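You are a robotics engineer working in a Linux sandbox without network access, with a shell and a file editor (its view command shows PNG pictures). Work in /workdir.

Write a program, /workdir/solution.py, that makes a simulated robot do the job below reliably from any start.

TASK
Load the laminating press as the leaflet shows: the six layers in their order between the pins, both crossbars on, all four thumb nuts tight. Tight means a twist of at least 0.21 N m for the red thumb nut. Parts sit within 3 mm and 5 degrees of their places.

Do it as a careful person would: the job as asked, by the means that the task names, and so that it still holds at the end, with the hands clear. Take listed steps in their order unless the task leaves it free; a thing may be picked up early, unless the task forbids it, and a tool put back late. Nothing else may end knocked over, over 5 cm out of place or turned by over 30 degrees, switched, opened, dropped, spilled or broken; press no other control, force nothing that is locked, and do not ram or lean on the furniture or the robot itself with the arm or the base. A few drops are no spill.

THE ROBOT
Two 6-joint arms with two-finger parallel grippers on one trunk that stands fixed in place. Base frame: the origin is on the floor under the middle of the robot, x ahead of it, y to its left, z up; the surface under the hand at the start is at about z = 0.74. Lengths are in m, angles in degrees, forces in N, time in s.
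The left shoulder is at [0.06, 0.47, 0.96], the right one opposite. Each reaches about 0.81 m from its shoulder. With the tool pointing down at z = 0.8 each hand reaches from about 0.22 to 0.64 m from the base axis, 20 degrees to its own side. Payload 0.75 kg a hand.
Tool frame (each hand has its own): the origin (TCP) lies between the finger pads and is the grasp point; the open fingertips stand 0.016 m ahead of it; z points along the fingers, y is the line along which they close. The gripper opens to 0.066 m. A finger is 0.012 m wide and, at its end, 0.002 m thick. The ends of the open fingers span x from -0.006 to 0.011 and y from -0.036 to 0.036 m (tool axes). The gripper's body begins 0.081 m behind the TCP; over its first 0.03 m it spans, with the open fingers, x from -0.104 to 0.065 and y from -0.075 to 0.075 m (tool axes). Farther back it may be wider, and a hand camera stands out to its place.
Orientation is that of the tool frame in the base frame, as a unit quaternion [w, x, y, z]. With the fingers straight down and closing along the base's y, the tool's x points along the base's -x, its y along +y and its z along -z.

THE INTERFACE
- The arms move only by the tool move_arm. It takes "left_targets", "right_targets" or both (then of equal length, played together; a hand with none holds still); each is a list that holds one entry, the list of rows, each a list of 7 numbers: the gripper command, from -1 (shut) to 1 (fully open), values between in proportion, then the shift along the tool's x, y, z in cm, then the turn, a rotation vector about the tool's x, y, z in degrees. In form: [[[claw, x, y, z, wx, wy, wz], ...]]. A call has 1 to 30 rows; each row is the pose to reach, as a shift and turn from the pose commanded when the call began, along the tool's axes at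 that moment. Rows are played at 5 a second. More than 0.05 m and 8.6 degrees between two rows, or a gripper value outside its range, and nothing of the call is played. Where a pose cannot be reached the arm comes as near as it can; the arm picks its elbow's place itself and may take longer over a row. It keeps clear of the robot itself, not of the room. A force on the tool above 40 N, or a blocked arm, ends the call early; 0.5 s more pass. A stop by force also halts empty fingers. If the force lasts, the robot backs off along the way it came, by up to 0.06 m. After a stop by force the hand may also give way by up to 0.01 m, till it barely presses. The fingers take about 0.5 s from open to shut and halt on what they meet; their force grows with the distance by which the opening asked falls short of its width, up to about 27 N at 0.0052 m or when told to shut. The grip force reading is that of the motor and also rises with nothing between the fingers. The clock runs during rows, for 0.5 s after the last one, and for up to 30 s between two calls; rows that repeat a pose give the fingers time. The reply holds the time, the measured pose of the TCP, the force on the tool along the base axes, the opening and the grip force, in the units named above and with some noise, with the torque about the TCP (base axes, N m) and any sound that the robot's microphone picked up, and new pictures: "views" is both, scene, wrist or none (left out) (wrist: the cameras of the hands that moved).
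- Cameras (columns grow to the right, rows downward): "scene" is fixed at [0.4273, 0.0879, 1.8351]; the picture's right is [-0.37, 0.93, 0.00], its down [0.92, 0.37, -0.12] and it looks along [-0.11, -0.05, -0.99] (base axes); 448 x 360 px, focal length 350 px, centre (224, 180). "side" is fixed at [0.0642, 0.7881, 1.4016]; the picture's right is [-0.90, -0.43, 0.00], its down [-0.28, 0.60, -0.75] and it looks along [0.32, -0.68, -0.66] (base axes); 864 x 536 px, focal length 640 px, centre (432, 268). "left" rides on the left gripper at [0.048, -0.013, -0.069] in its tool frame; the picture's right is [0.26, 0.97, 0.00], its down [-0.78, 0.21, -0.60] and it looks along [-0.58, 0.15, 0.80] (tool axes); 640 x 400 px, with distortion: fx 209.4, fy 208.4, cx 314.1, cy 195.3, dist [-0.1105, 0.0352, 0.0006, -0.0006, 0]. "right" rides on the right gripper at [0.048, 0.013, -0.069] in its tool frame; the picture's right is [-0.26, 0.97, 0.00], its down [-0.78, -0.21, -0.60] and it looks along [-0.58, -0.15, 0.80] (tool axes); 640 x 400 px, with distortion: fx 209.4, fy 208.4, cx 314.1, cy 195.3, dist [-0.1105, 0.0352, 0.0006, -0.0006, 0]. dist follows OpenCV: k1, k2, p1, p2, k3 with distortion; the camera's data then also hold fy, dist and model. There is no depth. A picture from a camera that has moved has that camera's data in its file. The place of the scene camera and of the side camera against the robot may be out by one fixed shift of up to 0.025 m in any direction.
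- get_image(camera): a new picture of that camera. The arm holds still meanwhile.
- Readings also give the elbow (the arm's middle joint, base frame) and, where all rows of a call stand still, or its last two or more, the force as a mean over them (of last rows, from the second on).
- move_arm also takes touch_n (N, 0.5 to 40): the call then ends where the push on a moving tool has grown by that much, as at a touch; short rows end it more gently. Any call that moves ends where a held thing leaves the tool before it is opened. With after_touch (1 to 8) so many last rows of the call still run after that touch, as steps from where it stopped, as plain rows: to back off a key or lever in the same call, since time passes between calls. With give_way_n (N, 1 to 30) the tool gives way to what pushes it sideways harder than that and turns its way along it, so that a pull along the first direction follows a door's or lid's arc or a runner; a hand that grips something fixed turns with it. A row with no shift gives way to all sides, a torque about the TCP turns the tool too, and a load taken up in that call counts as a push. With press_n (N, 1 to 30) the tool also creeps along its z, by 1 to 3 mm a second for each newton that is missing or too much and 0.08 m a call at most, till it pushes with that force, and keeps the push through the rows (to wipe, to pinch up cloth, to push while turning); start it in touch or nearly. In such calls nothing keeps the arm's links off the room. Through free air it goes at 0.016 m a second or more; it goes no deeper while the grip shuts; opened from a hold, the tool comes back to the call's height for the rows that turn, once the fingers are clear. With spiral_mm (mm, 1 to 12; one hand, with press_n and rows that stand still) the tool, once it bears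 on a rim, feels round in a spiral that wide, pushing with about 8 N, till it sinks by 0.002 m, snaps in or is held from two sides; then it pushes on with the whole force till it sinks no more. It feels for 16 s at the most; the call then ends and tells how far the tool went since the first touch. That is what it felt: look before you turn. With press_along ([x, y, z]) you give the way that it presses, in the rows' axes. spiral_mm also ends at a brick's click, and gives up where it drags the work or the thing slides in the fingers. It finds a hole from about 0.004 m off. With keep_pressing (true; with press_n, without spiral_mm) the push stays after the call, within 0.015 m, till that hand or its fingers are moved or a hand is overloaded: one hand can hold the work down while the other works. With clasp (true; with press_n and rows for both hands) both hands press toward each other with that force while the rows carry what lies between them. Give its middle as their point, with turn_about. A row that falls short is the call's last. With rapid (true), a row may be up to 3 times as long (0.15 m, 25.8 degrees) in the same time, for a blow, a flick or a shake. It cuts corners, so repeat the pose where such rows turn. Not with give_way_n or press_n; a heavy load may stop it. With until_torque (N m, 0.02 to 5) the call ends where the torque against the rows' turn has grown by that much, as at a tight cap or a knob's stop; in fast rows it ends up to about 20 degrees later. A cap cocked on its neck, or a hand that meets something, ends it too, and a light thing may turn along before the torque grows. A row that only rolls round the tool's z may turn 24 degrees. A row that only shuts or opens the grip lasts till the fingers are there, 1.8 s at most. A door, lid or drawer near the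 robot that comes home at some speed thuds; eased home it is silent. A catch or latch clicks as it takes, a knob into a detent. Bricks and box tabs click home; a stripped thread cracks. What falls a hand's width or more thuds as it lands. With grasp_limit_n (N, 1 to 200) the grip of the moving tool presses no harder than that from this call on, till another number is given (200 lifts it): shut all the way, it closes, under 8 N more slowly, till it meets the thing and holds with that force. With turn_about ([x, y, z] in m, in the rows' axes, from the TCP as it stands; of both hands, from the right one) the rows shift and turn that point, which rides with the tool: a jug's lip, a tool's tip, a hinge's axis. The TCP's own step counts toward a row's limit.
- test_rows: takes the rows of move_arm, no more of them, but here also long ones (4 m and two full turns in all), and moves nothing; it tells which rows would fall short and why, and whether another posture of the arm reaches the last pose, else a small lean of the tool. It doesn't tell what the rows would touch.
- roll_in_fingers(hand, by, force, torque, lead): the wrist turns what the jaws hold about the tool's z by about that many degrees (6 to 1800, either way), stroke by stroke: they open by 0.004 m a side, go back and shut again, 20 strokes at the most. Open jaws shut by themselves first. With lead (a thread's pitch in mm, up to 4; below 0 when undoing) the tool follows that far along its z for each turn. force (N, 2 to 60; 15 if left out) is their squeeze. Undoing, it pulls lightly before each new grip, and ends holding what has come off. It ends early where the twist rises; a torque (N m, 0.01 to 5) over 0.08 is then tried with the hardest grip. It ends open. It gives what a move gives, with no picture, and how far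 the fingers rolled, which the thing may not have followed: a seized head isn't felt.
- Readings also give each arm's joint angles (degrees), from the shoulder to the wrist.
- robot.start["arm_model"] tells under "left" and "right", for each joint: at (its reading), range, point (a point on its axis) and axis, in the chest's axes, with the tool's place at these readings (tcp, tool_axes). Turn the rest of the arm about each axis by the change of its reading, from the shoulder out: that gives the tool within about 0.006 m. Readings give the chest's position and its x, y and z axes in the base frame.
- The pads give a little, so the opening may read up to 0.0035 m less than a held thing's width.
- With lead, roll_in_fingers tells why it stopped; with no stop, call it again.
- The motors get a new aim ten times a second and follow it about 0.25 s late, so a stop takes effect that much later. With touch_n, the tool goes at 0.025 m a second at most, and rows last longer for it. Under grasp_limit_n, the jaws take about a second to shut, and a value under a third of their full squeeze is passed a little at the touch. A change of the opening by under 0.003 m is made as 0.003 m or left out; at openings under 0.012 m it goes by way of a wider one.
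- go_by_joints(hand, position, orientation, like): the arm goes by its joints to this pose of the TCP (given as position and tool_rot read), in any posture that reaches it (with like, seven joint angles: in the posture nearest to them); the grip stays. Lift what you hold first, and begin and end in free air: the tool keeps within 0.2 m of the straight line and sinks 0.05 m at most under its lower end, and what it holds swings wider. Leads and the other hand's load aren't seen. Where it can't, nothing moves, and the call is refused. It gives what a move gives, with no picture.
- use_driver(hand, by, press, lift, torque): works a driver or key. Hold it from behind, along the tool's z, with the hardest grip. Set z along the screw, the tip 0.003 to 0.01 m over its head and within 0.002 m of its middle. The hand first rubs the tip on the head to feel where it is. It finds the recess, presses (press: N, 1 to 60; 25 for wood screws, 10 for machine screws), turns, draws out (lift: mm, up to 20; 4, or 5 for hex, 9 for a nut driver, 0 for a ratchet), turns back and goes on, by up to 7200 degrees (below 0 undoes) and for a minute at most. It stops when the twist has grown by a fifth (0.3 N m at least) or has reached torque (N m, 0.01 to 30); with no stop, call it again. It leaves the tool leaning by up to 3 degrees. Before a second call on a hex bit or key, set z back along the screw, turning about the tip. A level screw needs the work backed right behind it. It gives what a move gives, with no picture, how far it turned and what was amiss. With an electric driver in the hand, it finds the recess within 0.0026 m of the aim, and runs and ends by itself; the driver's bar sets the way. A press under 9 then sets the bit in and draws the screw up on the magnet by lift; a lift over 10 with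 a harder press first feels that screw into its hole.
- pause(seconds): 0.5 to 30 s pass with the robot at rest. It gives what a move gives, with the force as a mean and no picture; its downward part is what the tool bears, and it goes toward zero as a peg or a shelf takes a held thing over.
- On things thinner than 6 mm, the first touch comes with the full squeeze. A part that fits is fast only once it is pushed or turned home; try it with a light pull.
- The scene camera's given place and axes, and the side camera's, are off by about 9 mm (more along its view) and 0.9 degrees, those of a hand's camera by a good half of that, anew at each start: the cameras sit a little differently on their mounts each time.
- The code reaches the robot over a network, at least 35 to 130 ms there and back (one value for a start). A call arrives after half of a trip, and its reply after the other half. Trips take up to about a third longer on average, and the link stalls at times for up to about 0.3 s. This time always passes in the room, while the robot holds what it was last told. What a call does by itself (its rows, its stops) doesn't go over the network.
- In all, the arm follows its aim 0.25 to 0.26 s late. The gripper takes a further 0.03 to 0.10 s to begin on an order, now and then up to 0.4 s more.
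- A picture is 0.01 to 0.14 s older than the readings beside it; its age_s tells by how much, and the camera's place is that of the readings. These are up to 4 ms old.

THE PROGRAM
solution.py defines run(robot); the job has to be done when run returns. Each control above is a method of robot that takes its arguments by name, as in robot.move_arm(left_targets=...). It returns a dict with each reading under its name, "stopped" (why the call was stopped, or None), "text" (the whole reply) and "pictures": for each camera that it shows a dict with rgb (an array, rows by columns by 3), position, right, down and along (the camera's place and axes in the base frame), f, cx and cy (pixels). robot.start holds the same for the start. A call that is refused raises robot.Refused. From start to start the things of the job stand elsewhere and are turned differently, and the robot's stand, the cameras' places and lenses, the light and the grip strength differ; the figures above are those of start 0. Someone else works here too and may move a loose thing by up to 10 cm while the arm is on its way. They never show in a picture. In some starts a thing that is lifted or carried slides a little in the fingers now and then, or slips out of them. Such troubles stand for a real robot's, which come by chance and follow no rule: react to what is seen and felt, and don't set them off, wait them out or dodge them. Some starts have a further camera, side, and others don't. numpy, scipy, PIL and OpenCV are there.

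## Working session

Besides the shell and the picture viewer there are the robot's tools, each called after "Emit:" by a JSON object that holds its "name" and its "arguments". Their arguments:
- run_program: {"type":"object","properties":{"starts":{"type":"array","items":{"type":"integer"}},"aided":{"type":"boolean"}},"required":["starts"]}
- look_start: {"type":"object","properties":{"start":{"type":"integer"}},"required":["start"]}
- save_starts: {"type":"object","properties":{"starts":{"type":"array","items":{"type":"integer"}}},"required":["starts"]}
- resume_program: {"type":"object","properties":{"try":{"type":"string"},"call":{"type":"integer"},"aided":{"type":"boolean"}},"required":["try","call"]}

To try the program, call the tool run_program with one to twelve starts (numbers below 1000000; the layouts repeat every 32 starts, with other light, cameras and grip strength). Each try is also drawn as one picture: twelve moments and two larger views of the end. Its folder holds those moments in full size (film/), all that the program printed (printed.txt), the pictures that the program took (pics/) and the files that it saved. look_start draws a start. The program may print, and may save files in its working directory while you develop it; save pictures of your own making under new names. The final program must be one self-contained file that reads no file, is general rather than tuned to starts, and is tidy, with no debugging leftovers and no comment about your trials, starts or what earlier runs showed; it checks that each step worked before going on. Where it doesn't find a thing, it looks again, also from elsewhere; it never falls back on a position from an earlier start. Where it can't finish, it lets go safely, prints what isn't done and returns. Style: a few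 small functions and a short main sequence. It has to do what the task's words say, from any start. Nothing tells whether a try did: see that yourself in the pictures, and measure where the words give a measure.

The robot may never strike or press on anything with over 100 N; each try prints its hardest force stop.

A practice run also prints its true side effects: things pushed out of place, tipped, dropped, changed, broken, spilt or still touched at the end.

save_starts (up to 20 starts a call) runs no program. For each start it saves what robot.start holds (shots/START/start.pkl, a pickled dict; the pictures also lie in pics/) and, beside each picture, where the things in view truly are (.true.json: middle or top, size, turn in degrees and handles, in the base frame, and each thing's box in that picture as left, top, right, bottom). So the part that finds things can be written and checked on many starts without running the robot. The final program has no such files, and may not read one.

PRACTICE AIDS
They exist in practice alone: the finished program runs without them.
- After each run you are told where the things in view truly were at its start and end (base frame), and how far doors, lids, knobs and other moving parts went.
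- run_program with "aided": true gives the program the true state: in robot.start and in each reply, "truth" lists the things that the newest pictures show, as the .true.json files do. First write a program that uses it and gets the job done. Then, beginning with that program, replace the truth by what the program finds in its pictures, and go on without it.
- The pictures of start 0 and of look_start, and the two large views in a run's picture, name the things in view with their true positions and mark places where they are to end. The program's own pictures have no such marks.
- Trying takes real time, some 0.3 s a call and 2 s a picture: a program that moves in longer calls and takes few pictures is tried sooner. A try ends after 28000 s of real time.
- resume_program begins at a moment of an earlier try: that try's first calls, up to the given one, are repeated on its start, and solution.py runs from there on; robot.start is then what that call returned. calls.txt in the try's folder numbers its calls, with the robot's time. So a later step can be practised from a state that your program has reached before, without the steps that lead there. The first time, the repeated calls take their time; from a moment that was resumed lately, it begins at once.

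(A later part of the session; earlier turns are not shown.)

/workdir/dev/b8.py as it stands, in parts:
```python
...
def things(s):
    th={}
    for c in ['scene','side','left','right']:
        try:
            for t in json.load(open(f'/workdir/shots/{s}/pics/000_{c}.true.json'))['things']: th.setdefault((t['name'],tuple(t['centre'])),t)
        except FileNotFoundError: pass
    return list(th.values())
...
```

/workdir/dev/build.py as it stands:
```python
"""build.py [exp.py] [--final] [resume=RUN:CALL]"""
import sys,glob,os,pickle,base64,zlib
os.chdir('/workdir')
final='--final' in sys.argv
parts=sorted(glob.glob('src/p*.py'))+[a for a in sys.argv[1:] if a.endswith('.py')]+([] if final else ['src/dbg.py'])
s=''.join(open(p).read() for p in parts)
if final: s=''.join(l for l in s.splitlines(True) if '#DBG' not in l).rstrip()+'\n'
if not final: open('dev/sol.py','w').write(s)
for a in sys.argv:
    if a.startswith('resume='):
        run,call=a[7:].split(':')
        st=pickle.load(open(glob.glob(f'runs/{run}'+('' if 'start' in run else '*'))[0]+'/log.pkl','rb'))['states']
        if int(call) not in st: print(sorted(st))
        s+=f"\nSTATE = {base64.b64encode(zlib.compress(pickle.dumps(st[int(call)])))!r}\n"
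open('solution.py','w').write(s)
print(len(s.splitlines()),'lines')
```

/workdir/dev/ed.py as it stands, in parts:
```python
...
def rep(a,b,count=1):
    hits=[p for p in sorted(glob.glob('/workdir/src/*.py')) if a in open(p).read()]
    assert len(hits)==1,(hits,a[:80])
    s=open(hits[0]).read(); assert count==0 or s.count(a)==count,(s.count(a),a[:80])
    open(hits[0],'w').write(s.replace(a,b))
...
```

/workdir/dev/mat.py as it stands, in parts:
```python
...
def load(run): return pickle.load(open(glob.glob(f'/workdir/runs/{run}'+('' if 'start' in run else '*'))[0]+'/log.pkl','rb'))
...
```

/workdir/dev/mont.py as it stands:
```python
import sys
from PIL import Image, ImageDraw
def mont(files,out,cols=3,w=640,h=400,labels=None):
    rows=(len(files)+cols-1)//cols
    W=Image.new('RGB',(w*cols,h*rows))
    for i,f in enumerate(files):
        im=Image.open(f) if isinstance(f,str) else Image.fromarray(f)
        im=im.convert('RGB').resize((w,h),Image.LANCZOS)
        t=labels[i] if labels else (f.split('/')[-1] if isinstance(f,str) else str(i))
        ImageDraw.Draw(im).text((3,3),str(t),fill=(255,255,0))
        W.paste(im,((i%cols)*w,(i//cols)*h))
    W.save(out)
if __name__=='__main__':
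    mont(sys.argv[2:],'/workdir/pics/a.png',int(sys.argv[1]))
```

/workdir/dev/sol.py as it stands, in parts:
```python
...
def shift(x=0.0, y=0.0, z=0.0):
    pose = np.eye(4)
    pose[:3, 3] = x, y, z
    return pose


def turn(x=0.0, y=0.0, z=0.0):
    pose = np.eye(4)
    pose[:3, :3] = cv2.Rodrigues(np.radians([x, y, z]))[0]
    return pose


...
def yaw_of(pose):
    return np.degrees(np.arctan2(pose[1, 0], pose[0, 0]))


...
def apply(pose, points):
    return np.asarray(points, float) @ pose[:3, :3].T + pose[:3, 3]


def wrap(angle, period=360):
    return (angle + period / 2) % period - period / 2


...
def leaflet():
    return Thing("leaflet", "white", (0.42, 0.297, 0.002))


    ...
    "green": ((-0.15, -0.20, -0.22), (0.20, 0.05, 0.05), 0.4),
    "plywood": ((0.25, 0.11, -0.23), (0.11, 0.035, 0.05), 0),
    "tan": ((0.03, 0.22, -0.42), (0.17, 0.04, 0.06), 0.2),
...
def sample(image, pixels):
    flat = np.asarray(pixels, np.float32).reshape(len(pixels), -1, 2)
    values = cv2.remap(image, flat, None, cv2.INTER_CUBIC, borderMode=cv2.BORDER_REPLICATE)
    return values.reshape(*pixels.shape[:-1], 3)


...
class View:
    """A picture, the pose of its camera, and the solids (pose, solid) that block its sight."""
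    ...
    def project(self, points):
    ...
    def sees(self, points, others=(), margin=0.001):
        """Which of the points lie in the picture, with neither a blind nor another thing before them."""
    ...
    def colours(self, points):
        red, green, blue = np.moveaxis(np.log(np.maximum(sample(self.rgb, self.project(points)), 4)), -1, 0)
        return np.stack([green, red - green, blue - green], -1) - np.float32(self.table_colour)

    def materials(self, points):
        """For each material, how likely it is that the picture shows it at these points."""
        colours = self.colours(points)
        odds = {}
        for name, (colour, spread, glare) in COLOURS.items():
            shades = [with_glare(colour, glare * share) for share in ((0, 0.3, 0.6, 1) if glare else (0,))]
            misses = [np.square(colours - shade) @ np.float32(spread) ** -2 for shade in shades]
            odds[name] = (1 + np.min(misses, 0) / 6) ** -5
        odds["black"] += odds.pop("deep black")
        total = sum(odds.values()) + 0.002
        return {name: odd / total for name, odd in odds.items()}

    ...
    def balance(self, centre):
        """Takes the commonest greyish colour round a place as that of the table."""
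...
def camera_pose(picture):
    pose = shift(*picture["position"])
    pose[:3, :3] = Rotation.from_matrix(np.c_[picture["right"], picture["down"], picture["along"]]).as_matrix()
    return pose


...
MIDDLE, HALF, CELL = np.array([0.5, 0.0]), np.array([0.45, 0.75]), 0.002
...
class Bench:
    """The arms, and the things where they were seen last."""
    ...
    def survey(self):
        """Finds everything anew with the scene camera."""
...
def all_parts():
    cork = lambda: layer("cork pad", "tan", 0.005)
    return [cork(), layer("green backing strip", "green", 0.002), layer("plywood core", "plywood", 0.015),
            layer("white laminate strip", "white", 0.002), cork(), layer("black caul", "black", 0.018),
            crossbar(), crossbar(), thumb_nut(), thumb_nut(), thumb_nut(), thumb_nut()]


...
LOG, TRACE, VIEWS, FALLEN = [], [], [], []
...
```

View /workdir/pics/a.png

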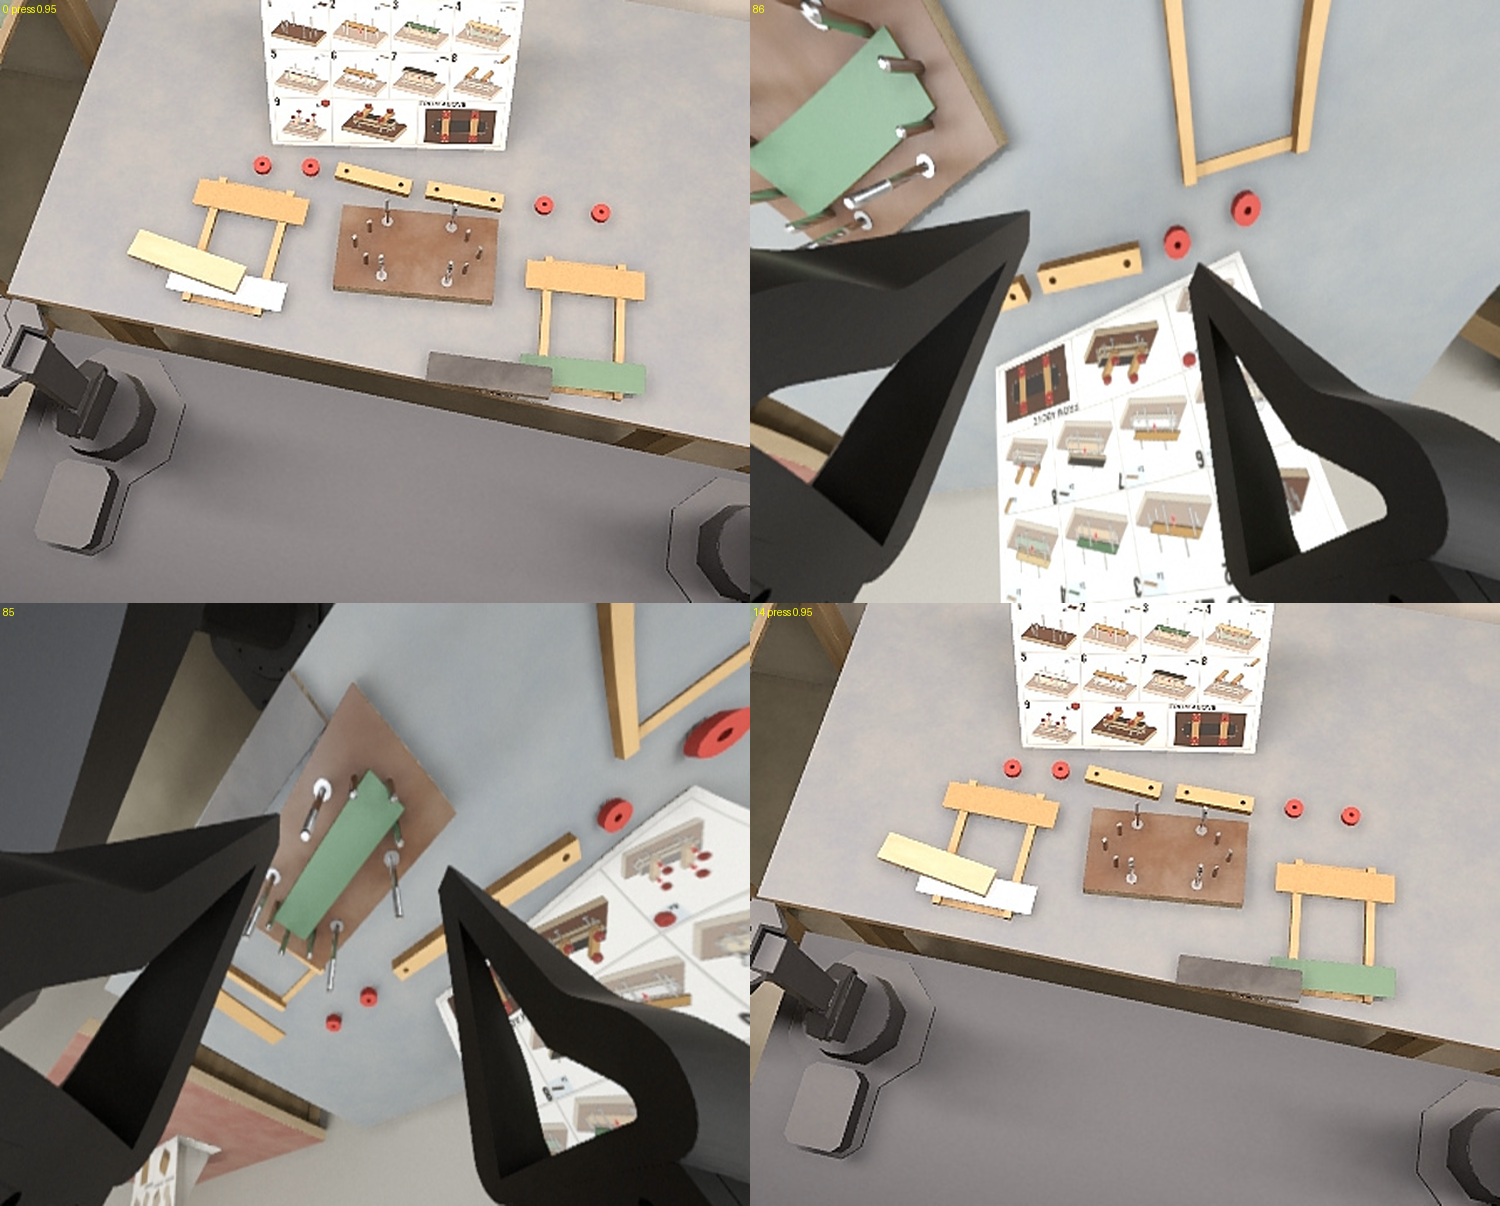

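```bash
cd /workdir && cat dev/off.py dev/b8.py | head -70; cat > dev/t.py <<'E'
import sys; sys.path.insert(0,'/workdir/dev')
from sol import *
V=pickle.load(open('runs/028_start114/log.pkl','rb'))['views']
r=V[0];im=cv2.imdecode(r['picture']['rgb'],1)
for n,(u,v) in dict(ply=(110,155),cork=(150,120),table=(300,165),white=(160,178),bar=(277,116)).items(): print(n,im[v-1:v+2,u-2:u+3].mean((0,1)))
E
python3 dev/t.py
```

```text
import sys; sys.path.insert(0,'/workdir/dev')
from mat import *
def thing(name,pose=None):
    t=press_bed() if name=='press bed' else leaflet() if name=='leaflet' else next(p for p in all_parts() if p.name==name)
    t.pose=pose; return t
import pickle,cv2,numpy as np,sys,json
sys.path.insert(0,'/workdir/dev')
from sol import *
from mont import mont
def things(s):
    th={}
    for c in ['scene','side','left','right']:
        try:
            for t in json.load(open(f'/workdir/shots/{s}/pics/000_{c}.true.json'))['things']: th.setdefault((t['name'],tuple(t['centre'])),t)
        except FileNotFoundError: pass
    return list(th.values())
if __name__=='__main__':
  ims=[]
  PAL=dict(table=(128,128,128),floor=(90,140,200),robot=(0,0,90),black=(0,0,0),white=(255,255,255),green=(0,200,0),plywood=(255,255,0),tan=(255,140,0),brown=(120,50,0),red=(255,0,0))
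  for s in range(0,32):
    p=pickle.load(open(f'/workdir/shots/{s}/start.pkl','rb'))['pictures']['scene']
    v=View(p,camera_pose(p));v.balance((.45,0))
    g=floor_grid((.5,0),(.4,.65),TABLE,.003);m=v.materials(g)
    im=sum(m[k][...,None]*np.array(c) for k,c in PAL.items())+(1-sum(m.values()))[...,None]*np.array((255,0,255))
    ims.append(np.uint8(im*v.sees(g)[...,None])[::-1,::-1].copy())
    if s<6: print([ (t['centre'],t['size'],t['yaw'],t['tilt']) for t in things(s) if t['name']=='leaflet'])
  mont(ims[:24],'pics/a.png',4,434,267)
ply [255.     249.8    205.4667]
cork [254.     206.0667 142.4667]
table [177.2    172.7333 171.8667]
white [254.4    254.5333 254.4   ]
bar [253.6667 220.1333 158.0667]
```

Emit:
{"name": "save_starts", "arguments": {"starts": [200,201,202,203,204,205,206,207,208,209,210,211,212,213,214,215,216,217,218,114]}}

```text
shots/200: start.pkl, pics/000_scene.true.json, pics/000_right.true.json, pics/000_left.true.json, pics/000_side.true.json
shots/201: start.pkl, pics/000_scene.true.json, pics/000_right.true.json, pics/000_left.true.json, pics/000_side.true.json
shots/202: start.pkl, pics/000_scene.true.json, pics/000_right.true.json, pics/000_left.true.json, pics/000_side.true.json
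shots/203: start.pkl, pics/000_scene.true.json, pics/000_right.true.json, pics/000_left.true.json, pics/000_side.true.json
shots/204: start.pkl, pics/000_scene.true.json, pics/000_right.true.json, pics/000_left.true.json, pics/000_side.true.json
shots/205: start.pkl, pics/000_scene.true.json, pics/000_right.true.json, pics/000_left.true.json, pics/000_side.true.json
shots/206: start.pkl, pics/000_scene.true.json, pics/000_right.true.json, pics/000_left.true.json, pics/000_side.true.json
shots/207: start.pkl, pics/000_scene.true.json, pics/000_right.true.json, pics/000_left.true.json, pics/000_side.true.json
shots/208: start.pkl, pics/000_scene.true.json, pics/000_right.true.json, pics/000_left.true.json, pics/000_side.true.json
shots/209: start.pkl, pics/000_scene.true.json, pics/000_right.true.json, pics/000_left.true.json, pics/000_side.true.json
shots/210: start.pkl, pics/000_scene.true.json, pics/000_right.true.json, pics/000_left.true.json, pics/000_side.true.json
shots/211: start.pkl, pics/000_scene.true.json, pics/000_right.true.json, pics/000_left.true.json, pics/000_side.true.json
shots/212: start.pkl, pics/000_scene.true.json, pics/000_right.true.json, pics/000_left.true.json, pics/000_side.true.json
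shots/213: start.pkl, pics/000_scene.true.json, pics/000_right.true.json, pics/000_left.true.json, pics/000_side.true.json
shots/214: start.pkl, pics/000_scene.true.json, pics/000_right.true.json, pics/000_left.true.json, pics/000_side.true.json
shots/215: start.pkl, pics/000_scene.true.json, pics/000_right.true.json, pics/000_left.true.json, pics/000_side.true.json
shots/216: start.pkl, pics/000_scene.true.json, pics/000_right.true.json, pics/000_left.true.json, pics/000_side.true.json
shots/217: start.pkl, pics/000_scene.true.json, pics/000_right.true.json, pics/000_left.true.json, pics/000_side.true.json
shots/218: start.pkl, pics/000_scene.true.json, pics/000_right.true.json, pics/000_left.true.json, pics/000_side.true.json
shots/114: start.pkl, pics/000_scene.true.json, pics/000_right.true.json, pics/000_left.true.json, pics/000_side.true.json
```

Emit:
{"name": "save_starts", "arguments": {"starts": [219,220,221,222,223,224,225,226,227,228,229,230,231,232,233,234,235,236,237,238]}}

```text
shots/219: start.pkl, pics/000_scene.true.json, pics/000_right.true.json, pics/000_left.true.json, pics/000_side.true.json
shots/220: start.pkl, pics/000_scene.true.json, pics/000_right.true.json, pics/000_left.true.json, pics/000_side.true.json
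shots/221: start.pkl, pics/000_scene.true.json, pics/000_right.true.json, pics/000_left.true.json, pics/000_side.true.json
shots/222: start.pkl, pics/000_scene.true.json, pics/000_right.true.json, pics/000_left.true.json, pics/000_side.true.json
shots/223: start.pkl, pics/000_scene.true.json, pics/000_right.true.json, pics/000_left.true.json, pics/000_side.true.json
shots/224: start.pkl, pics/000_scene.true.json, pics/000_right.true.json, pics/000_left.true.json, pics/000_side.true.json
shots/225: start.pkl, pics/000_scene.true.json, pics/000_right.true.json, pics/000_left.true.json, pics/000_side.true.json
shots/226: start.pkl, pics/000_scene.true.json, pics/000_right.true.json, pics/000_left.true.json, pics/000_side.true.json
shots/227: start.pkl, pics/000_scene.true.json, pics/000_right.true.json, pics/000_left.true.json, pics/000_side.true.json
shots/228: start.pkl, pics/000_scene.true.json, pics/000_right.true.json, pics/000_left.true.json, pics/000_side.true.json
shots/229: start.pkl, pics/000_scene.true.json, pics/000_right.true.json, pics/000_left.true.json, pics/000_side.true.json
shots/230: start.pkl, pics/000_scene.true.json, pics/000_right.true.json, pics/000_left.true.json, pics/000_side.true.json
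shots/231: start.pkl, pics/000_scene.true.json, pics/000_right.true.json, pics/000_left.true.json, pics/000_side.true.json
shots/232: start.pkl, pics/000_scene.true.json, pics/000_right.true.json, pics/000_left.true.json, pics/000_side.true.json
shots/233: start.pkl, pics/000_scene.true.json, pics/000_right.true.json, pics/000_left.true.json, pics/000_side.true.json
shots/234: start.pkl, pics/000_scene.true.json, pics/000_right.true.json, pics/000_left.true.json, pics/000_side.true.json
shots/235: start.pkl, pics/000_scene.true.json, pics/000_right.true.json, pics/000_left.true.json, pics/000_side.true.json
shots/236: start.pkl, pics/000_scene.true.json, pics/000_right.true.json, pics/000_left.true.json, pics/000_side.true.json
shots/237: start.pkl, pics/000_scene.true.json, pics/000_right.true.json, pics/000_left.true.json, pics/000_side.true.json
shots/238: start.pkl, pics/000_scene.true.json, pics/000_right.true.json, pics/000_left.true.json, pics/000_side.true.json
```

Emit:
{"name": "save_starts", "arguments": {"starts": [239,240,241,242,243,244,245,246,247,248,249,250,251,252,253,254,255,256,257,258]}}

```text
shots/239: start.pkl, pics/000_scene.true.json, pics/000_right.true.json, pics/000_left.true.json, pics/000_side.true.json
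shots/240: start.pkl, pics/000_scene.true.json, pics/000_right.true.json, pics/000_left.true.json, pics/000_side.true.json
shots/241: start.pkl, pics/000_scene.true.json, pics/000_right.true.json, pics/000_left.true.json, pics/000_side.true.json
shots/242: start.pkl, pics/000_scene.true.json, pics/000_right.true.json, pics/000_left.true.json, pics/000_side.true.json
shots/243: start.pkl, pics/000_scene.true.json, pics/000_right.true.json, pics/000_left.true.json, pics/000_side.true.json
shots/244: start.pkl, pics/000_scene.true.json, pics/000_right.true.json, pics/000_left.true.json, pics/000_side.true.json
shots/245: start.pkl, pics/000_scene.true.json, pics/000_right.true.json, pics/000_left.true.json, pics/000_side.true.json
shots/246: start.pkl, pics/000_scene.true.json, pics/000_right.true.json, pics/000_left.true.json, pics/000_side.true.json
shots/247: start.pkl, pics/000_scene.true.json, pics/000_right.true.json, pics/000_left.true.json, pics/000_side.true.json
shots/248: start.pkl, pics/000_scene.true.json, pics/000_right.true.json, pics/000_left.true.json, pics/000_side.true.json
shots/249: start.pkl, pics/000_scene.true.json, pics/000_right.true.json, pics/000_left.true.json, pics/000_side.true.json
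shots/250: start.pkl, pics/000_scene.true.json, pics/000_right.true.json, pics/000_left.true.json, pics/000_side.true.json
shots/251: start.pkl, pics/000_scene.true.json, pics/000_right.true.json, pics/000_left.true.json, pics/000_side.true.json
shots/252: start.pkl, pics/000_scene.true.json, pics/000_right.true.json, pics/000_left.true.json, pics/000_side.true.json
shots/253: start.pkl, pics/000_scene.true.json, pics/000_right.true.json, pics/000_left.true.json, pics/000_side.true.json
shots/254: start.pkl, pics/000_scene.true.json, pics/000_right.true.json, pics/000_left.true.json, pics/000_side.true.json
shots/255: start.pkl, pics/000_scene.true.json, pics/000_right.true.json, pics/000_left.true.json, pics/000_side.true.json
shots/256: start.pkl, pics/000_scene.true.json, pics/000_right.true.json, pics/000_left.true.json, pics/000_side.true.json
shots/257: start.pkl, pics/000_scene.true.json, pics/000_right.true.json, pics/000_left.true.json, pics/000_side.true.json
shots/258: start.pkl, pics/000_scene.true.json, pics/000_right.true.json, pics/000_left.true.json, pics/000_side.true.json
```

Emit:
{"name": "save_starts", "arguments": {"starts": [259,260,261,262,263,264,265,266,267,268,269,270,271,272,273,274,275,276,277,278]}}

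```text
shots/259: start.pkl, pics/000_scene.true.json, pics/000_right.true.json, pics/000_left.true.json, pics/000_side.true.json
shots/260: start.pkl, pics/000_scene.true.json, pics/000_right.true.json, pics/000_left.true.json, pics/000_side.true.json
shots/261: start.pkl, pics/000_scene.true.json, pics/000_right.true.json, pics/000_left.true.json, pics/000_side.true.json
shots/262: start.pkl, pics/000_scene.true.json, pics/000_right.true.json, pics/000_left.true.json, pics/000_side.true.json
shots/263: start.pkl, pics/000_scene.true.json, pics/000_right.true.json, pics/000_left.true.json, pics/000_side.true.json
shots/264: start.pkl, pics/000_scene.true.json, pics/000_right.true.json, pics/000_left.true.json, pics/000_side.true.json
shots/265: start.pkl, pics/000_scene.true.json, pics/000_right.true.json, pics/000_left.true.json, pics/000_side.true.json
shots/266: start.pkl, pics/000_scene.true.json, pics/000_right.true.json, pics/000_left.true.json, pics/000_side.true.json
shots/267: start.pkl, pics/000_scene.true.json, pics/000_right.true.json, pics/000_left.true.json, pics/000_side.true.json
shots/268: start.pkl, pics/000_scene.true.json, pics/000_right.true.json, pics/000_left.true.json, pics/000_side.true.json
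shots/269: start.pkl, pics/000_scene.true.json, pics/000_right.true.json, pics/000_left.true.json, pics/000_side.true.json
shots/270: start.pkl, pics/000_scene.true.json, pics/000_right.true.json, pics/000_left.true.json, pics/000_side.true.json
shots/271: start.pkl, pics/000_scene.true.json, pics/000_right.true.json, pics/000_left.true.json, pics/000_side.true.json
shots/272: start.pkl, pics/000_scene.true.json, pics/000_right.true.json, pics/000_left.true.json, pics/000_side.true.json
shots/273: start.pkl, pics/000_scene.true.json, pics/000_right.true.json, pics/000_left.true.json, pics/000_side.true.json
shots/274: start.pkl, pics/000_scene.true.json, pics/000_right.true.json, pics/000_left.true.json, pics/000_side.true.json
shots/275: start.pkl, pics/000_scene.true.json, pics/000_right.true.json, pics/000_left.true.json, pics/000_side.true.json
shots/276: start.pkl, pics/000_scene.true.json, pics/000_right.true.json, pics/000_left.true.json, pics/000_side.true.json
shots/277: start.pkl, pics/000_scene.true.json, pics/000_right.true.json, pics/000_left.true.json, pics/000_side.true.json
shots/278: start.pkl, pics/000_scene.true.json, pics/000_right.true.json, pics/000_left.true.json, pics/000_side.true.json
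```

```bash
cd /workdir; cat dev/mat.py; python3 -c "
import json;d=json.load(open('shots/114/pics/000_scene.true.json'));print(json.dumps(d)[:900])"
```

```text
"""mat.py run view.. : picture and its materials"""
import pickle,cv2,numpy as np,sys,glob
sys.path.insert(0,'/workdir/dev')
from sol import *
from mont import mont
PAL=dict(table=(128,128,128),floor=(90,140,200),robot=(0,0,90),black=(0,0,0),white=(255,255,255),green=(0,200,0),plywood=(255,255,0),tan=(255,140,0),brown=(120,50,0),red=(255,0,0))
def load(run): return pickle.load(open(glob.glob(f'/workdir/runs/{run}'+('' if 'start' in run else '*'))[0]+'/log.pkl','rb'))
FB={s:finger_blind(s) for s in(-1,1)}
def view_of(r):
    p=dict(r['picture']);p['rgb']=cv2.imdecode(p['rgb'],1)
    v=View(p,r['pose'],r['table_colour'],list(zip(r['blinds'],FB.values())))
    if np.ndim(r['table_colour'])==0: v.balance(MIDDLE)
    return v
def matim(v):
    h,w=v.rgb.shape[:2];px=np.stack(np.meshgrid(np.arange(w),np.arange(h)),-1);pr=v.project;v.project=lambda p:p
    m=v.materials(px);v.project=pr
    return np.uint8(sum(m[k][...,None]*np.array(c) for k,c in PAL.items() if k in m)+(1-sum(m.values()))[...,None]*np.array((255,0,255)))
if __name__=='__main__':
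    V=load(sys.argv[1])['views'];ims=[]
    for i in sys.argv[2:]:
        v=view_of(V[int(i)]);ims+=[v.picture['rgb'],matim(v)];print(v.table_colour)
        for f in V[int(i)]['fits']: print(f['name'],np.median(v.colours(apply(f['pose'],floor_grid((0,0),(.012,.012),0,.002))).reshape(-1,3),0))
    mont(ims,'/workdir/pics/a.png',2,600,600*ims[0].shape[0]//ims[0].shape[1])
{"time_s": 0.0, "things": [{"name": "press bed", "centre": [0.449, 0.076, 0.8], "size": [0.27, 0.15, 0.12], "yaw": -84.0, "tilt": 0, "foot_top_z": [0.74, 0.86], "box": [199, 118, 296, 183]}, {"name": "cork pad", "centre": [0.486, 0.379, 0.756], "size": [0.2, 0.05, 0.005], "yaw": -90.0, "tilt": 0, "foot_top_z": [0.754, 0.759], "box": [115, 107, 185, 135]}, {"name": "green backing strip", "centre": [0.297, -0.228, 0.761], "size": [0.2, 0.05, 0.002], "yaw": -85.0, "tilt": 5, "foot_top_z": [0.751, 0.771], "box": [311, 211, 379, 236]}, {"name": "plywood core", "centre": [0.352, 0.455, 0.763], "size": [0.2, 0.05, 0.015], "yaw": -99.0, "tilt": 5, "foot_top_z": [0.753, 0.774], "box": [76, 137, 148, 176]}, {"name": "white laminate strip", "centre": [0.326, 0.38, 0.755], "size": [0.2, 0.05, 0.002], "yaw": -90.0, "tilt": 0, "foot_top_z": [0.754, 0.756], "box": [99, 163, 172, 186]}, {"name": "cork p
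```

```bash
cd /workdir && cat > dev/col.py <<'E'
"""col.py: own-material likelihood at each thing's box centre in the saved scene pictures"""
import sys,json,os; sys.path.insert(0,'/workdir/dev')
from sol import *
M={'cork':'tan','green':'green','plywood':'plywood','white':'white','caul':'black','crossbar':'tan','press':'brown','nut':'red'}
rows=[]
for s in sorted(map(int,os.listdir('/workdir/shots'))):
    p=pickle.load(open(f'/workdir/shots/{s}/start.pkl','rb'))['pictures']['scene']
    v=View(p,camera_pose(p));v.balance(MIDDLE);v.project=lambda q:q
    for t in json.load(open(f'/workdir/shots/{s}/pics/000_scene.true.json'))['things']:
        k=next((k for k in M if k in t['name']),None)
        if not k: continue
        l,tp,r,b=t['box'];c=np.array([(l+r)/2-.5,(tp+b)/2-.5])
        px=c+np.array(list(itertools.product(*[(-2.5,2.5) if k=='nut' else (-1.5,0,1.5)]*2)))
        col=np.median(v.colours(px),0);m={a:np.median(b) for a,b in v.materials(px).items()}
        rows.append((s,k,col,m[M[k]],max(m,key=m.get),np.median(sample(v.rgb,px),0),v.table_colour))
T={r[0]:r[6] for r in rows};T=np.array(list(T.values()));print('table',np.exp(np.percentile(T[:,0],[0,5,50,95,100])),np.percentile(T[:,1:],[0,5,50,95,100],0).T)
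for k in M:
    R=[r for r in rows if r[1]==k and (r[2][0]>-.75 or k in('press','nut'))]
    print(k,len(R),np.percentile([r[2] for r in R if r[3]>.1],[2,50,98],0).T.round(2).tolist())
    for r in R:
        if r[3]<.75 and r[4]!='black': print('   ',r[0],r[2].round(2),round(r[3],2),r[4],r[5].round(),round(np.exp(r[6][0])))
E
python3 dev/col.py
```

```text
Traceback (most recent call last):
  File "/workdir/dev/col.py", line 12, in <module>
    l,tp,r,b=t['box'];c=np.array([(l+r)/2-.5,(tp+b)/2-.5])
             ~^^^^^^^
KeyError: 'box'
```

```bash
cd /workdir && sed -i "s/if not k: continue/if not k or 'box' not in t: continue/" dev/col.py && python3 dev/col.py
```

```text
table [113.8159 124.162  141.6584 169.8442 189.0456] [[-0.1797 -0.044   0.0007  0.0502  0.1007]
 [-0.0939 -0.0697 -0.011   0.0324  0.0906]]
cork 227 [[-0.03, 0.09, 0.15], [0.2, 0.22, 0.24], [-0.47, -0.41, -0.35]]
    19 [-0.72  0.19 -0.33] 0.04 red [79. 66. 58.] 137
green 118 [[-0.43, -0.07, 0.04], [-0.24, -0.19, -0.09], [-0.24, -0.2, -0.12]]
    13 [-0.24  0.02  0.01] 0.0 table [117. 110. 107.] 139
    18 [-0.18  0.01  0.02] 0.0 table [129. 125. 125.] 150
    20 [-0.13  0.02  0.01] 0.0 table [126. 115. 110.] 130
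    22 [-0.3   0.03 -0.23] 0.01 floor [132. 122.  98.] 165
    24 [-0.14 -0.    0.01] 0.0 table [128. 133. 136.] 153
    30 [-0.2 -0.   0. ] 0.01 table [ 94. 100. 102.] 121
    36 [-0.38 -0.04 -0.08] 0.42 green [86. 92. 88.] 135
    204 [-0.22 -0.    0.  ] 0.01 table [110. 114. 115.] 141
    207 [-0.13  0.01  0.01] 0.0 table [138. 134. 128.] 153
    227 [-0.22  0.    0.  ] 0.01 table [115. 119. 118.] 149
    242 [-0.19  0.02  0.  ] 0.0 table [126. 119. 110.] 144
    243 [-0.31  0.06 -0.25] 0.0 floor [97. 95. 77.] 130
    246 [-0.17  0.08 -0.22] 0.0 floor [129. 117.  99.] 139
    248 [-0.23  0.01  0.01] 0.0 table [118. 114. 107.] 143
    259 [-0.2   0.01  0.01] 0.0 table [106. 104. 105.] 128
    275 [-0.55  0.06 -0.16] 0.01 floor [105.  95.  80.] 165
    278 [-0.26  0.08 -0.19] 0.0 floor [111. 110.  88.] 142
plywood 118 [[0.21, 0.29, 0.37], [0.08, 0.11, 0.13], [-0.25, -0.22, -0.19]]
    114 [ 0.31  0.01 -0.18] 0.22 green [255. 243. 198.] 179
    247 [-0.08  0.11 -0.19] 0.04 plywood [145. 134. 114.] 145
    263 [-0.17  0.02  0.01] 0.0 table [122. 118. 116.] 140
    264 [ 0.24  0.02 -0.17] 0.03 green [254. 240. 192.] 189
white 116 [[0.24, 0.42, 0.5], [-0.01, 0.0, 0.02], [-0.0, 0.02, 0.03]]
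    0 [ 0.24  0.11 -0.21] 0.0 plywood [218. 191. 154.] 151
    3 [ 0.27  0.11 -0.24] 0.0 plywood [223. 198. 152.] 152
    6 [ 0.26  0.09 -0.17] 0.0 plywood [242. 215. 173.] 166
    8 [ 0.29  0.11 -0.19] 0.0 plywood [226. 210. 176.] 157
    10 [ 0.3   0.11 -0.23] 0.0 plywood [205. 186. 145.] 138
    14 [-0.2   0.01  0.02] 0.0 table [120. 120. 118.] 146
    17 [ 0.19  0.12 -0.28] 0.0 plywood [170. 141.  98.] 116
    18 [ 0.29  0.1  -0.18] 0.0 plywood [226. 201. 166.] 150
    21 [ 0.26  0.11 -0.23] 0.0 plywood [203. 188. 150.] 145
    23 [0.22 0.01 0.01] 0.64 white [184. 183. 185.] 147
    28 [ 0.28  0.11 -0.22] 0.0 plywood [226. 198. 151.] 150
    31 [ 0.26  0.11 -0.22] 0.0 plywood [210. 189. 151.] 146
    32 [ 0.25  0.1  -0.21] 0.0 plywood [217. 191. 152.] 148
    35 [ 0.24  0.12 -0.23] 0.0 plywood [199. 181. 146.] 142
    38 [ 0.27  0.11 -0.21] 0.0 plywood [230. 209. 167.] 160
    39 [-0.22  0.01  0.01] 0.0 table [141. 137. 139.] 171
    114 [ 0.18  0.02 -0.05] 0.03 floor [226. 215. 181.] 179
    200 [ 0.3   0.1  -0.22] 0.0 plywood [226. 186. 143.] 138
    202 [ 0.22  0.1  -0.2 ] 0.0 plywood [234. 218. 182.] 175
    204 [-0.21  0.    0.01] 0.0 table [111. 114. 116.] 141
    209 [ 0.26  0.1  -0.2 ] 0.0 plywood [185. 168. 132.] 130
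    210 [ 0.31  0.09 -0.19] 0.0 plywood [213. 185. 154.] 136
    213 [ 0.25  0.12 -0.23] 0.0 plywood [184. 173. 145.] 135
    215 [ 0.3   0.11 -0.22] 0.0 plywood [226. 205. 167.] 151
    220 [ 0.29  0.11 -0.23] 0.0 plywood [212. 187. 144.] 140
    223 [ 0.26  0.11 -0.24] 0.0 plywood [217. 198. 155.] 153
    224 [ 0.23  0.12 -0.24] 0.0 plywood [170. 156. 127.] 123
    225 [-0.2   0.01  0.01] 0.0 table [108. 107. 110.] 131
    227 [ 0.26  0.11 -0.23] 0.0 plywood [207. 193. 152.] 149
    229 [-0.16  0.03  0.  ] 0.0 table [115. 111. 107.] 130
    230 [ 0.3   0.11 -0.19] 0.0 plywood [229. 209. 172.] 154
    232 [ 0.31  0.11 -0.22] 0.0 plywood [219. 193. 158.] 142
    234 [ 0.24  0.09 -0.2 ] 0.0 plywood [228. 195. 157.] 154
    241 [ 0.31  0.11 -0.22] 0.0 plywood [229. 202. 154.] 148
    242 [ 0.29  0.1  -0.21] 0.0 plywood [221. 193. 146.] 144
    255 [ 0.22  0.09 -0.17] 0.0 plywood [199. 184. 156.] 148
    256 [ 0.36  0.11 -0.23] 0.0 plywood [219. 191. 147.] 133
    259 [ 0.32  0.11 -0.25] 0.0 plywood [200. 176. 136.] 128
    262 [ 0.18  0.11 -0.23] 0.0 plywood [215. 187. 147.] 156
    264 [ 0.23  0.03 -0.19] 0.01 floor [255. 239. 188.] 189
    266 [ 0.26  0.11 -0.23] 0.0 plywood [202. 185. 145.] 142
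    274 [ 0.31  0.1  -0.19] 0.0 plywood [201. 188. 155.] 138
    277 [0.21 0.02 0.  ] 0.47 white [159. 158. 153.] 128
caul 112 [[-0.71, -0.5, -0.31], [0.01, 0.04, 0.07], [-0.07, -0.03, 0.01]]
    37 [-0.46  0.05 -0.17] 0.01 floor [82. 78. 65.] 124
crossbar 231 [[-0.01, 0.18, 0.24], [0.14, 0.19, 0.21], [-0.39, -0.35, -0.27]]
    26 [-0.33  0.17 -0.26] 0.16 tan [124.  99.  80.] 138
    38 [ 0.15  0.16 -0.26] 0.53 tan [221. 185. 134.] 160
    114 [ 0.19  0.12 -0.31] 0.38 plywood [255. 217. 156.] 179
    114 [ 0.21  0.1  -0.3 ] 0.14 plywood [254. 221. 159.] 179
    202 [-0.09  0.15 -0.23] 0.28 tan [180. 159. 128.] 175
    207 [-0.44  0.14 -0.23] 0.01 red [105.  98.  85.] 153
    222 [ 0.22  0.14 -0.32] 0.71 tan [255. 215. 151.] 173
    222 [ 0.22  0.13 -0.33] 0.7 tan [254. 216. 150.] 173
    229 [-0.13  0.15 -0.26] 0.14 brown [135. 115.  85.] 130
    246 [-0.31  0.16 -0.2 ] 0.01 red [114. 102.  91.] 139
    252 [-0.43  0.16 -0.27] 0.11 tan [109.  92.  70.] 142
    253 [-0.47  0.15 -0.24] 0.06 red [124. 106.  81.] 170
    256 [ 0.21  0.19 -0.3 ] 0.74 tan [208. 165. 109.] 133
    264 [ 0.12  0.14 -0.31] 0.68 tan [254. 213. 150.] 189
    264 [ 0.14  0.12 -0.3 ] 0.41 plywood [255. 217. 153.] 189
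press 120 [[-0.61, -0.42, -0.28], [0.18, 0.26, 0.32], [-0.23, -0.18, -0.11]]
    240 [-0.65  0.15 -0.1 ] 0.42 brown [78. 71. 67.] 135
nut 464 [[-0.82, -0.54, -0.32], [0.5, 0.77, 0.9], [-0.11, -0.08, -0.03]]
    8 [-0.43  0.23 -0.02] 0.65 red [152. 107. 107.] 157
    38 [-0.58  0.28 -0.05] 0.58 red [146.  90.  84.] 160
    203 [-0.25  0.23 -0.03] 0.56 red [187. 126. 113.] 160
    243 [-0.5   0.34 -0.01] 0.6 red [104.  84.  85.] 130
```

```bash
cd /workdir && cat dev/ed.py && cat > dev/t.py <<'E'
import sys; sys.path.insert(0,'/workdir/dev')
from ed import *
rep('''        colours = self.colours(points)
        odds = {}
''','''        colours, odds = self.colours(points), {}
        overexposed = sample(self.rgb, self.project(points))[..., :1] > 250  # such points may be redder than they look
        least = np.float32(np.where(overexposed & (False, True, False), 0, -np.inf))
''')
rep('np.square(colours - shade) @','np.square(np.maximum(colours - shade, least)) @')
E
python3 dev/t.py; python3 dev/build.py; python3 dev/col.py | grep -E "^[a-z]| (114|222|264|202) "
cat > dev/t.py <<'E'
import sys,json,os; sys.path.insert(0,'/workdir/dev')
from sol import *
for c in ('scene','left','right'):
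  T={}
  for s in sorted(map(int,os.listdir('/workdir/shots'))):
    p=pickle.load(open(f'/workdir/shots/{s}/start.pkl','rb'))['pictures'][c]
    v=View(p,camera_pose(p));v.balance(MIDDLE);T[s]=v.table_colour
  A=np.array(list(T.values()));K=list(T)
  print(c,np.exp(np.percentile(A[:,0],[0,5,50,95,100])).round(),np.percentile(A[:,1:],[0,2,50,98,100],0).T.round(2).tolist(),[K[i] for i in A.argmin(0)],[K[i] for i in A.argmax(0)])
E
python3 dev/t.py
```

```text
import glob
def rep(a,b,count=1):
    hits=[p for p in sorted(glob.glob('/workdir/src/*.py')) if a in open(p).read()]
    assert len(hits)==1,(hits,a[:80])
    s=open(hits[0]).read(); assert count==0 or s.count(a)==count,(s.count(a),a[:80])
    open(hits[0],'w').write(s.replace(a,b))
def fn(name,new):
    """replace a top-level function or a method (name starts with 4 spaces)"""
    import re
    ind=name[:len(name)-len(name.lstrip())];name=name.strip()
    pat=re.compile(r'^'+ind+r'def '+name+r'\(.*?\n(?=\n*(?:'+(r' {0,4}' if ind else '')+r'\S|\Z))',re.S|re.M)
    hits=[p for p in sorted(glob.glob('/workdir/src/p*.py')) if pat.search(open(p).read())]
    assert len(hits)==1,(hits,name)
    s=open(hits[0]).read();m=pat.search(s)
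    rest=s[m.end():]
    open(hits[0],'w').write(s[:m.start()]+(new.strip('\n')+'\n'+rest if new else rest.lstrip('\n')))
1621 lines
table [113.8159 124.162  141.6584 169.8442 189.0456] [[-0.1797 -0.044   0.0007  0.0502  0.1007]
cork 227 [[-0.03, 0.09, 0.15], [0.2, 0.22, 0.24], [-0.47, -0.41, -0.35]]
green 118 [[-0.43, -0.07, 0.04], [-0.24, -0.19, -0.09], [-0.24, -0.2, -0.12]]
plywood 118 [[0.21, 0.29, 0.37], [0.06, 0.11, 0.13], [-0.25, -0.22, -0.18]]
    264 [ 0.24  0.02 -0.17] 0.49 plywood [254. 240. 192.] 189
white 116 [[0.24, 0.42, 0.5], [-0.01, 0.0, 0.02], [-0.0, 0.02, 0.03]]
    114 [ 0.18  0.02 -0.05] 0.03 floor [226. 215. 181.] 179
    202 [ 0.22  0.1  -0.2 ] 0.0 plywood [234. 218. 182.] 175
    264 [ 0.23  0.03 -0.19] 0.0 plywood [255. 239. 188.] 189
caul 112 [[-0.71, -0.5, -0.31], [0.01, 0.04, 0.07], [-0.07, -0.03, 0.01]]
crossbar 231 [[-0.01, 0.18, 0.24], [0.14, 0.19, 0.21], [-0.39, -0.35, -0.27]]
    202 [-0.09  0.15 -0.23] 0.28 tan [180. 159. 128.] 175
press 120 [[-0.61, -0.42, -0.28], [0.18, 0.26, 0.32], [-0.23, -0.18, -0.11]]
nut 464 [[-0.82, -0.54, -0.32], [0.5, 0.77, 0.9], [-0.11, -0.08, -0.03]]
scene [114. 124. 142. 170. 189.] [[-0.18, -0.05, 0.0, 0.07, 0.1], [-0.09, -0.09, -0.01, 0.04, 0.09]] [15, 268, 33] [264, 273, 268]
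left [ 85. 124. 142. 169. 183.] [[-0.09, -0.08, 0.0, 0.06, 0.09], [-0.1, -0.07, -0.01, 0.06, 0.08]] [22, 27, 5] [243, 254, 232]
right [ 85. 123. 145. 168. 187.] [[-0.14, -0.07, -0.0, 0.06, 0.12], [-0.1, -0.09, -0.01, 0.05, 0.07]] [250, 9, 227] [38, 247, 257]
```

```bash
cd /workdir && cat > dev/t.py <<'E'
import sys; sys.path.insert(0,'/workdir/dev')
from ed import *
rep('''        overexposed = sample(self.rgb, self.project(points))[..., :1] > 250  # such points may be redder than they look
        least = np.float32(np.where(overexposed & (False, True, False), 0, -np.inf))
''','''        overexposed = sample(self.rgb, self.project(points))[..., :1] > 250
        reddest = colours + overexposed * np.float32([0, 0.15, 0])
''')
rep('np.square(np.maximum(colours - shade, least)) @','np.square(np.clip(shade, colours, reddest) - shade) @')
rep('"plywood": ((0.25, 0.11, -0.23)','"plywood": ((0.26, 0.11, -0.22)')
E
python3 dev/t.py; python3 dev/build.py; python3 dev/col.py | grep -E " (114|222|264|202) "
cat > dev/sv.py <<'E'
"""sv.py starts: offline survey on the saved start pictures"""
import sys,json,os; sys.path.insert(0,'/workdir/dev')
import sol
from sol import *
from b8 import things
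class R:
    def get_image(self,camera): return self.start
Bench.make_way=lambda *a:None
for s in map(int,sys.argv[1:]):
    r=R();r.start=pickle.load(open(f'/workdir/shots/{s}/start.pkl','rb'));b=Bench(r,all_parts());T=things(s);sol.VIEWS.clear()
    try: b.survey()
    except Trouble as e: print(s,e);continue
    off=b.bed.pose[:2,3]-[t for t in T if 'press' in t['name']][0]['centre'][:2];out=[]
    p=r.start['pictures']['scene'];v=View(p,b.scene_pose);v.balance(MIDDLE)
    for t in T:
        c=[p for p in b.parts if p.name in t['name']]
        if not c: continue
        d=min([9]+[norm(p.pose[:2,3]-off-t['centre'][:2]) for p in c if p.pose is not None])
        pts=apply(shift(*off)@shift(*t['centre'])@turn(z=t['yaw']),c[0].face)
        dark=(v.colours(pts)[:,0]<-.65).mean()
        if d>.025: out.append(f"{t['name'][:8]} {d:.2f} dark{dark:.1f} seen{v.sees(pts).mean():.1f}")
    L=[t for t in T if 'leaflet' in t['name']][0]
    print(s,(off*1000).round(),((b.leaflet.pose[:2,3]-off-L['centre'][:2])*1000).round(),round(wrap(yaw_of(b.leaflet.pose)-L['yaw'],180)),out,flush=True)
E
(python3 dev/sv.py 114 $(seq 200 239) > /tmp/a.txt &  python3 dev/sv.py $(seq 240 278) > /tmp/b.txt; wait); cat /tmp/a.txt /tmp/b.txt
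```

```text
1621 lines
    264 [ 0.24  0.02 -0.17] 0.68 plywood [254. 240. 192.] 189
    114 [ 0.18  0.02 -0.05] 0.03 floor [226. 215. 181.] 179
    202 [ 0.22  0.1  -0.2 ] 0.0 plywood [234. 218. 182.] 175
    264 [ 0.23  0.03 -0.19] 0.0 plywood [255. 239. 188.] 189
    202 [-0.09  0.15 -0.23] 0.31 tan [180. 159. 128.] 175
114 the press bed is not in sight
240 the press bed is not in sight
241 [-16.  22.] [-24.  -3.] 1 ['beech cr 0.16 dark0.4 seen1.0']Traceback (most recent call last):
  File "/workdir/dev/sv.py", line 22, in <module>
    L=[t for t in T if 'leaflet' in t['name']][0]
      ~~~~~~~~~~~~~~~~~~~~~~~~~~~~~~~~~~~~~~~~^^^
IndexError: list index out of range
Traceback (most recent call last):
  File "/workdir/dev/sv.py", line 22, in <module>
    L=[t for t in T if 'leaflet' in t['name']][0]
      ~~~~~~~~~~~~~~~~~~~~~~~~~~~~~~~~~~~~~~~~^^^
IndexError: list index out of range
```

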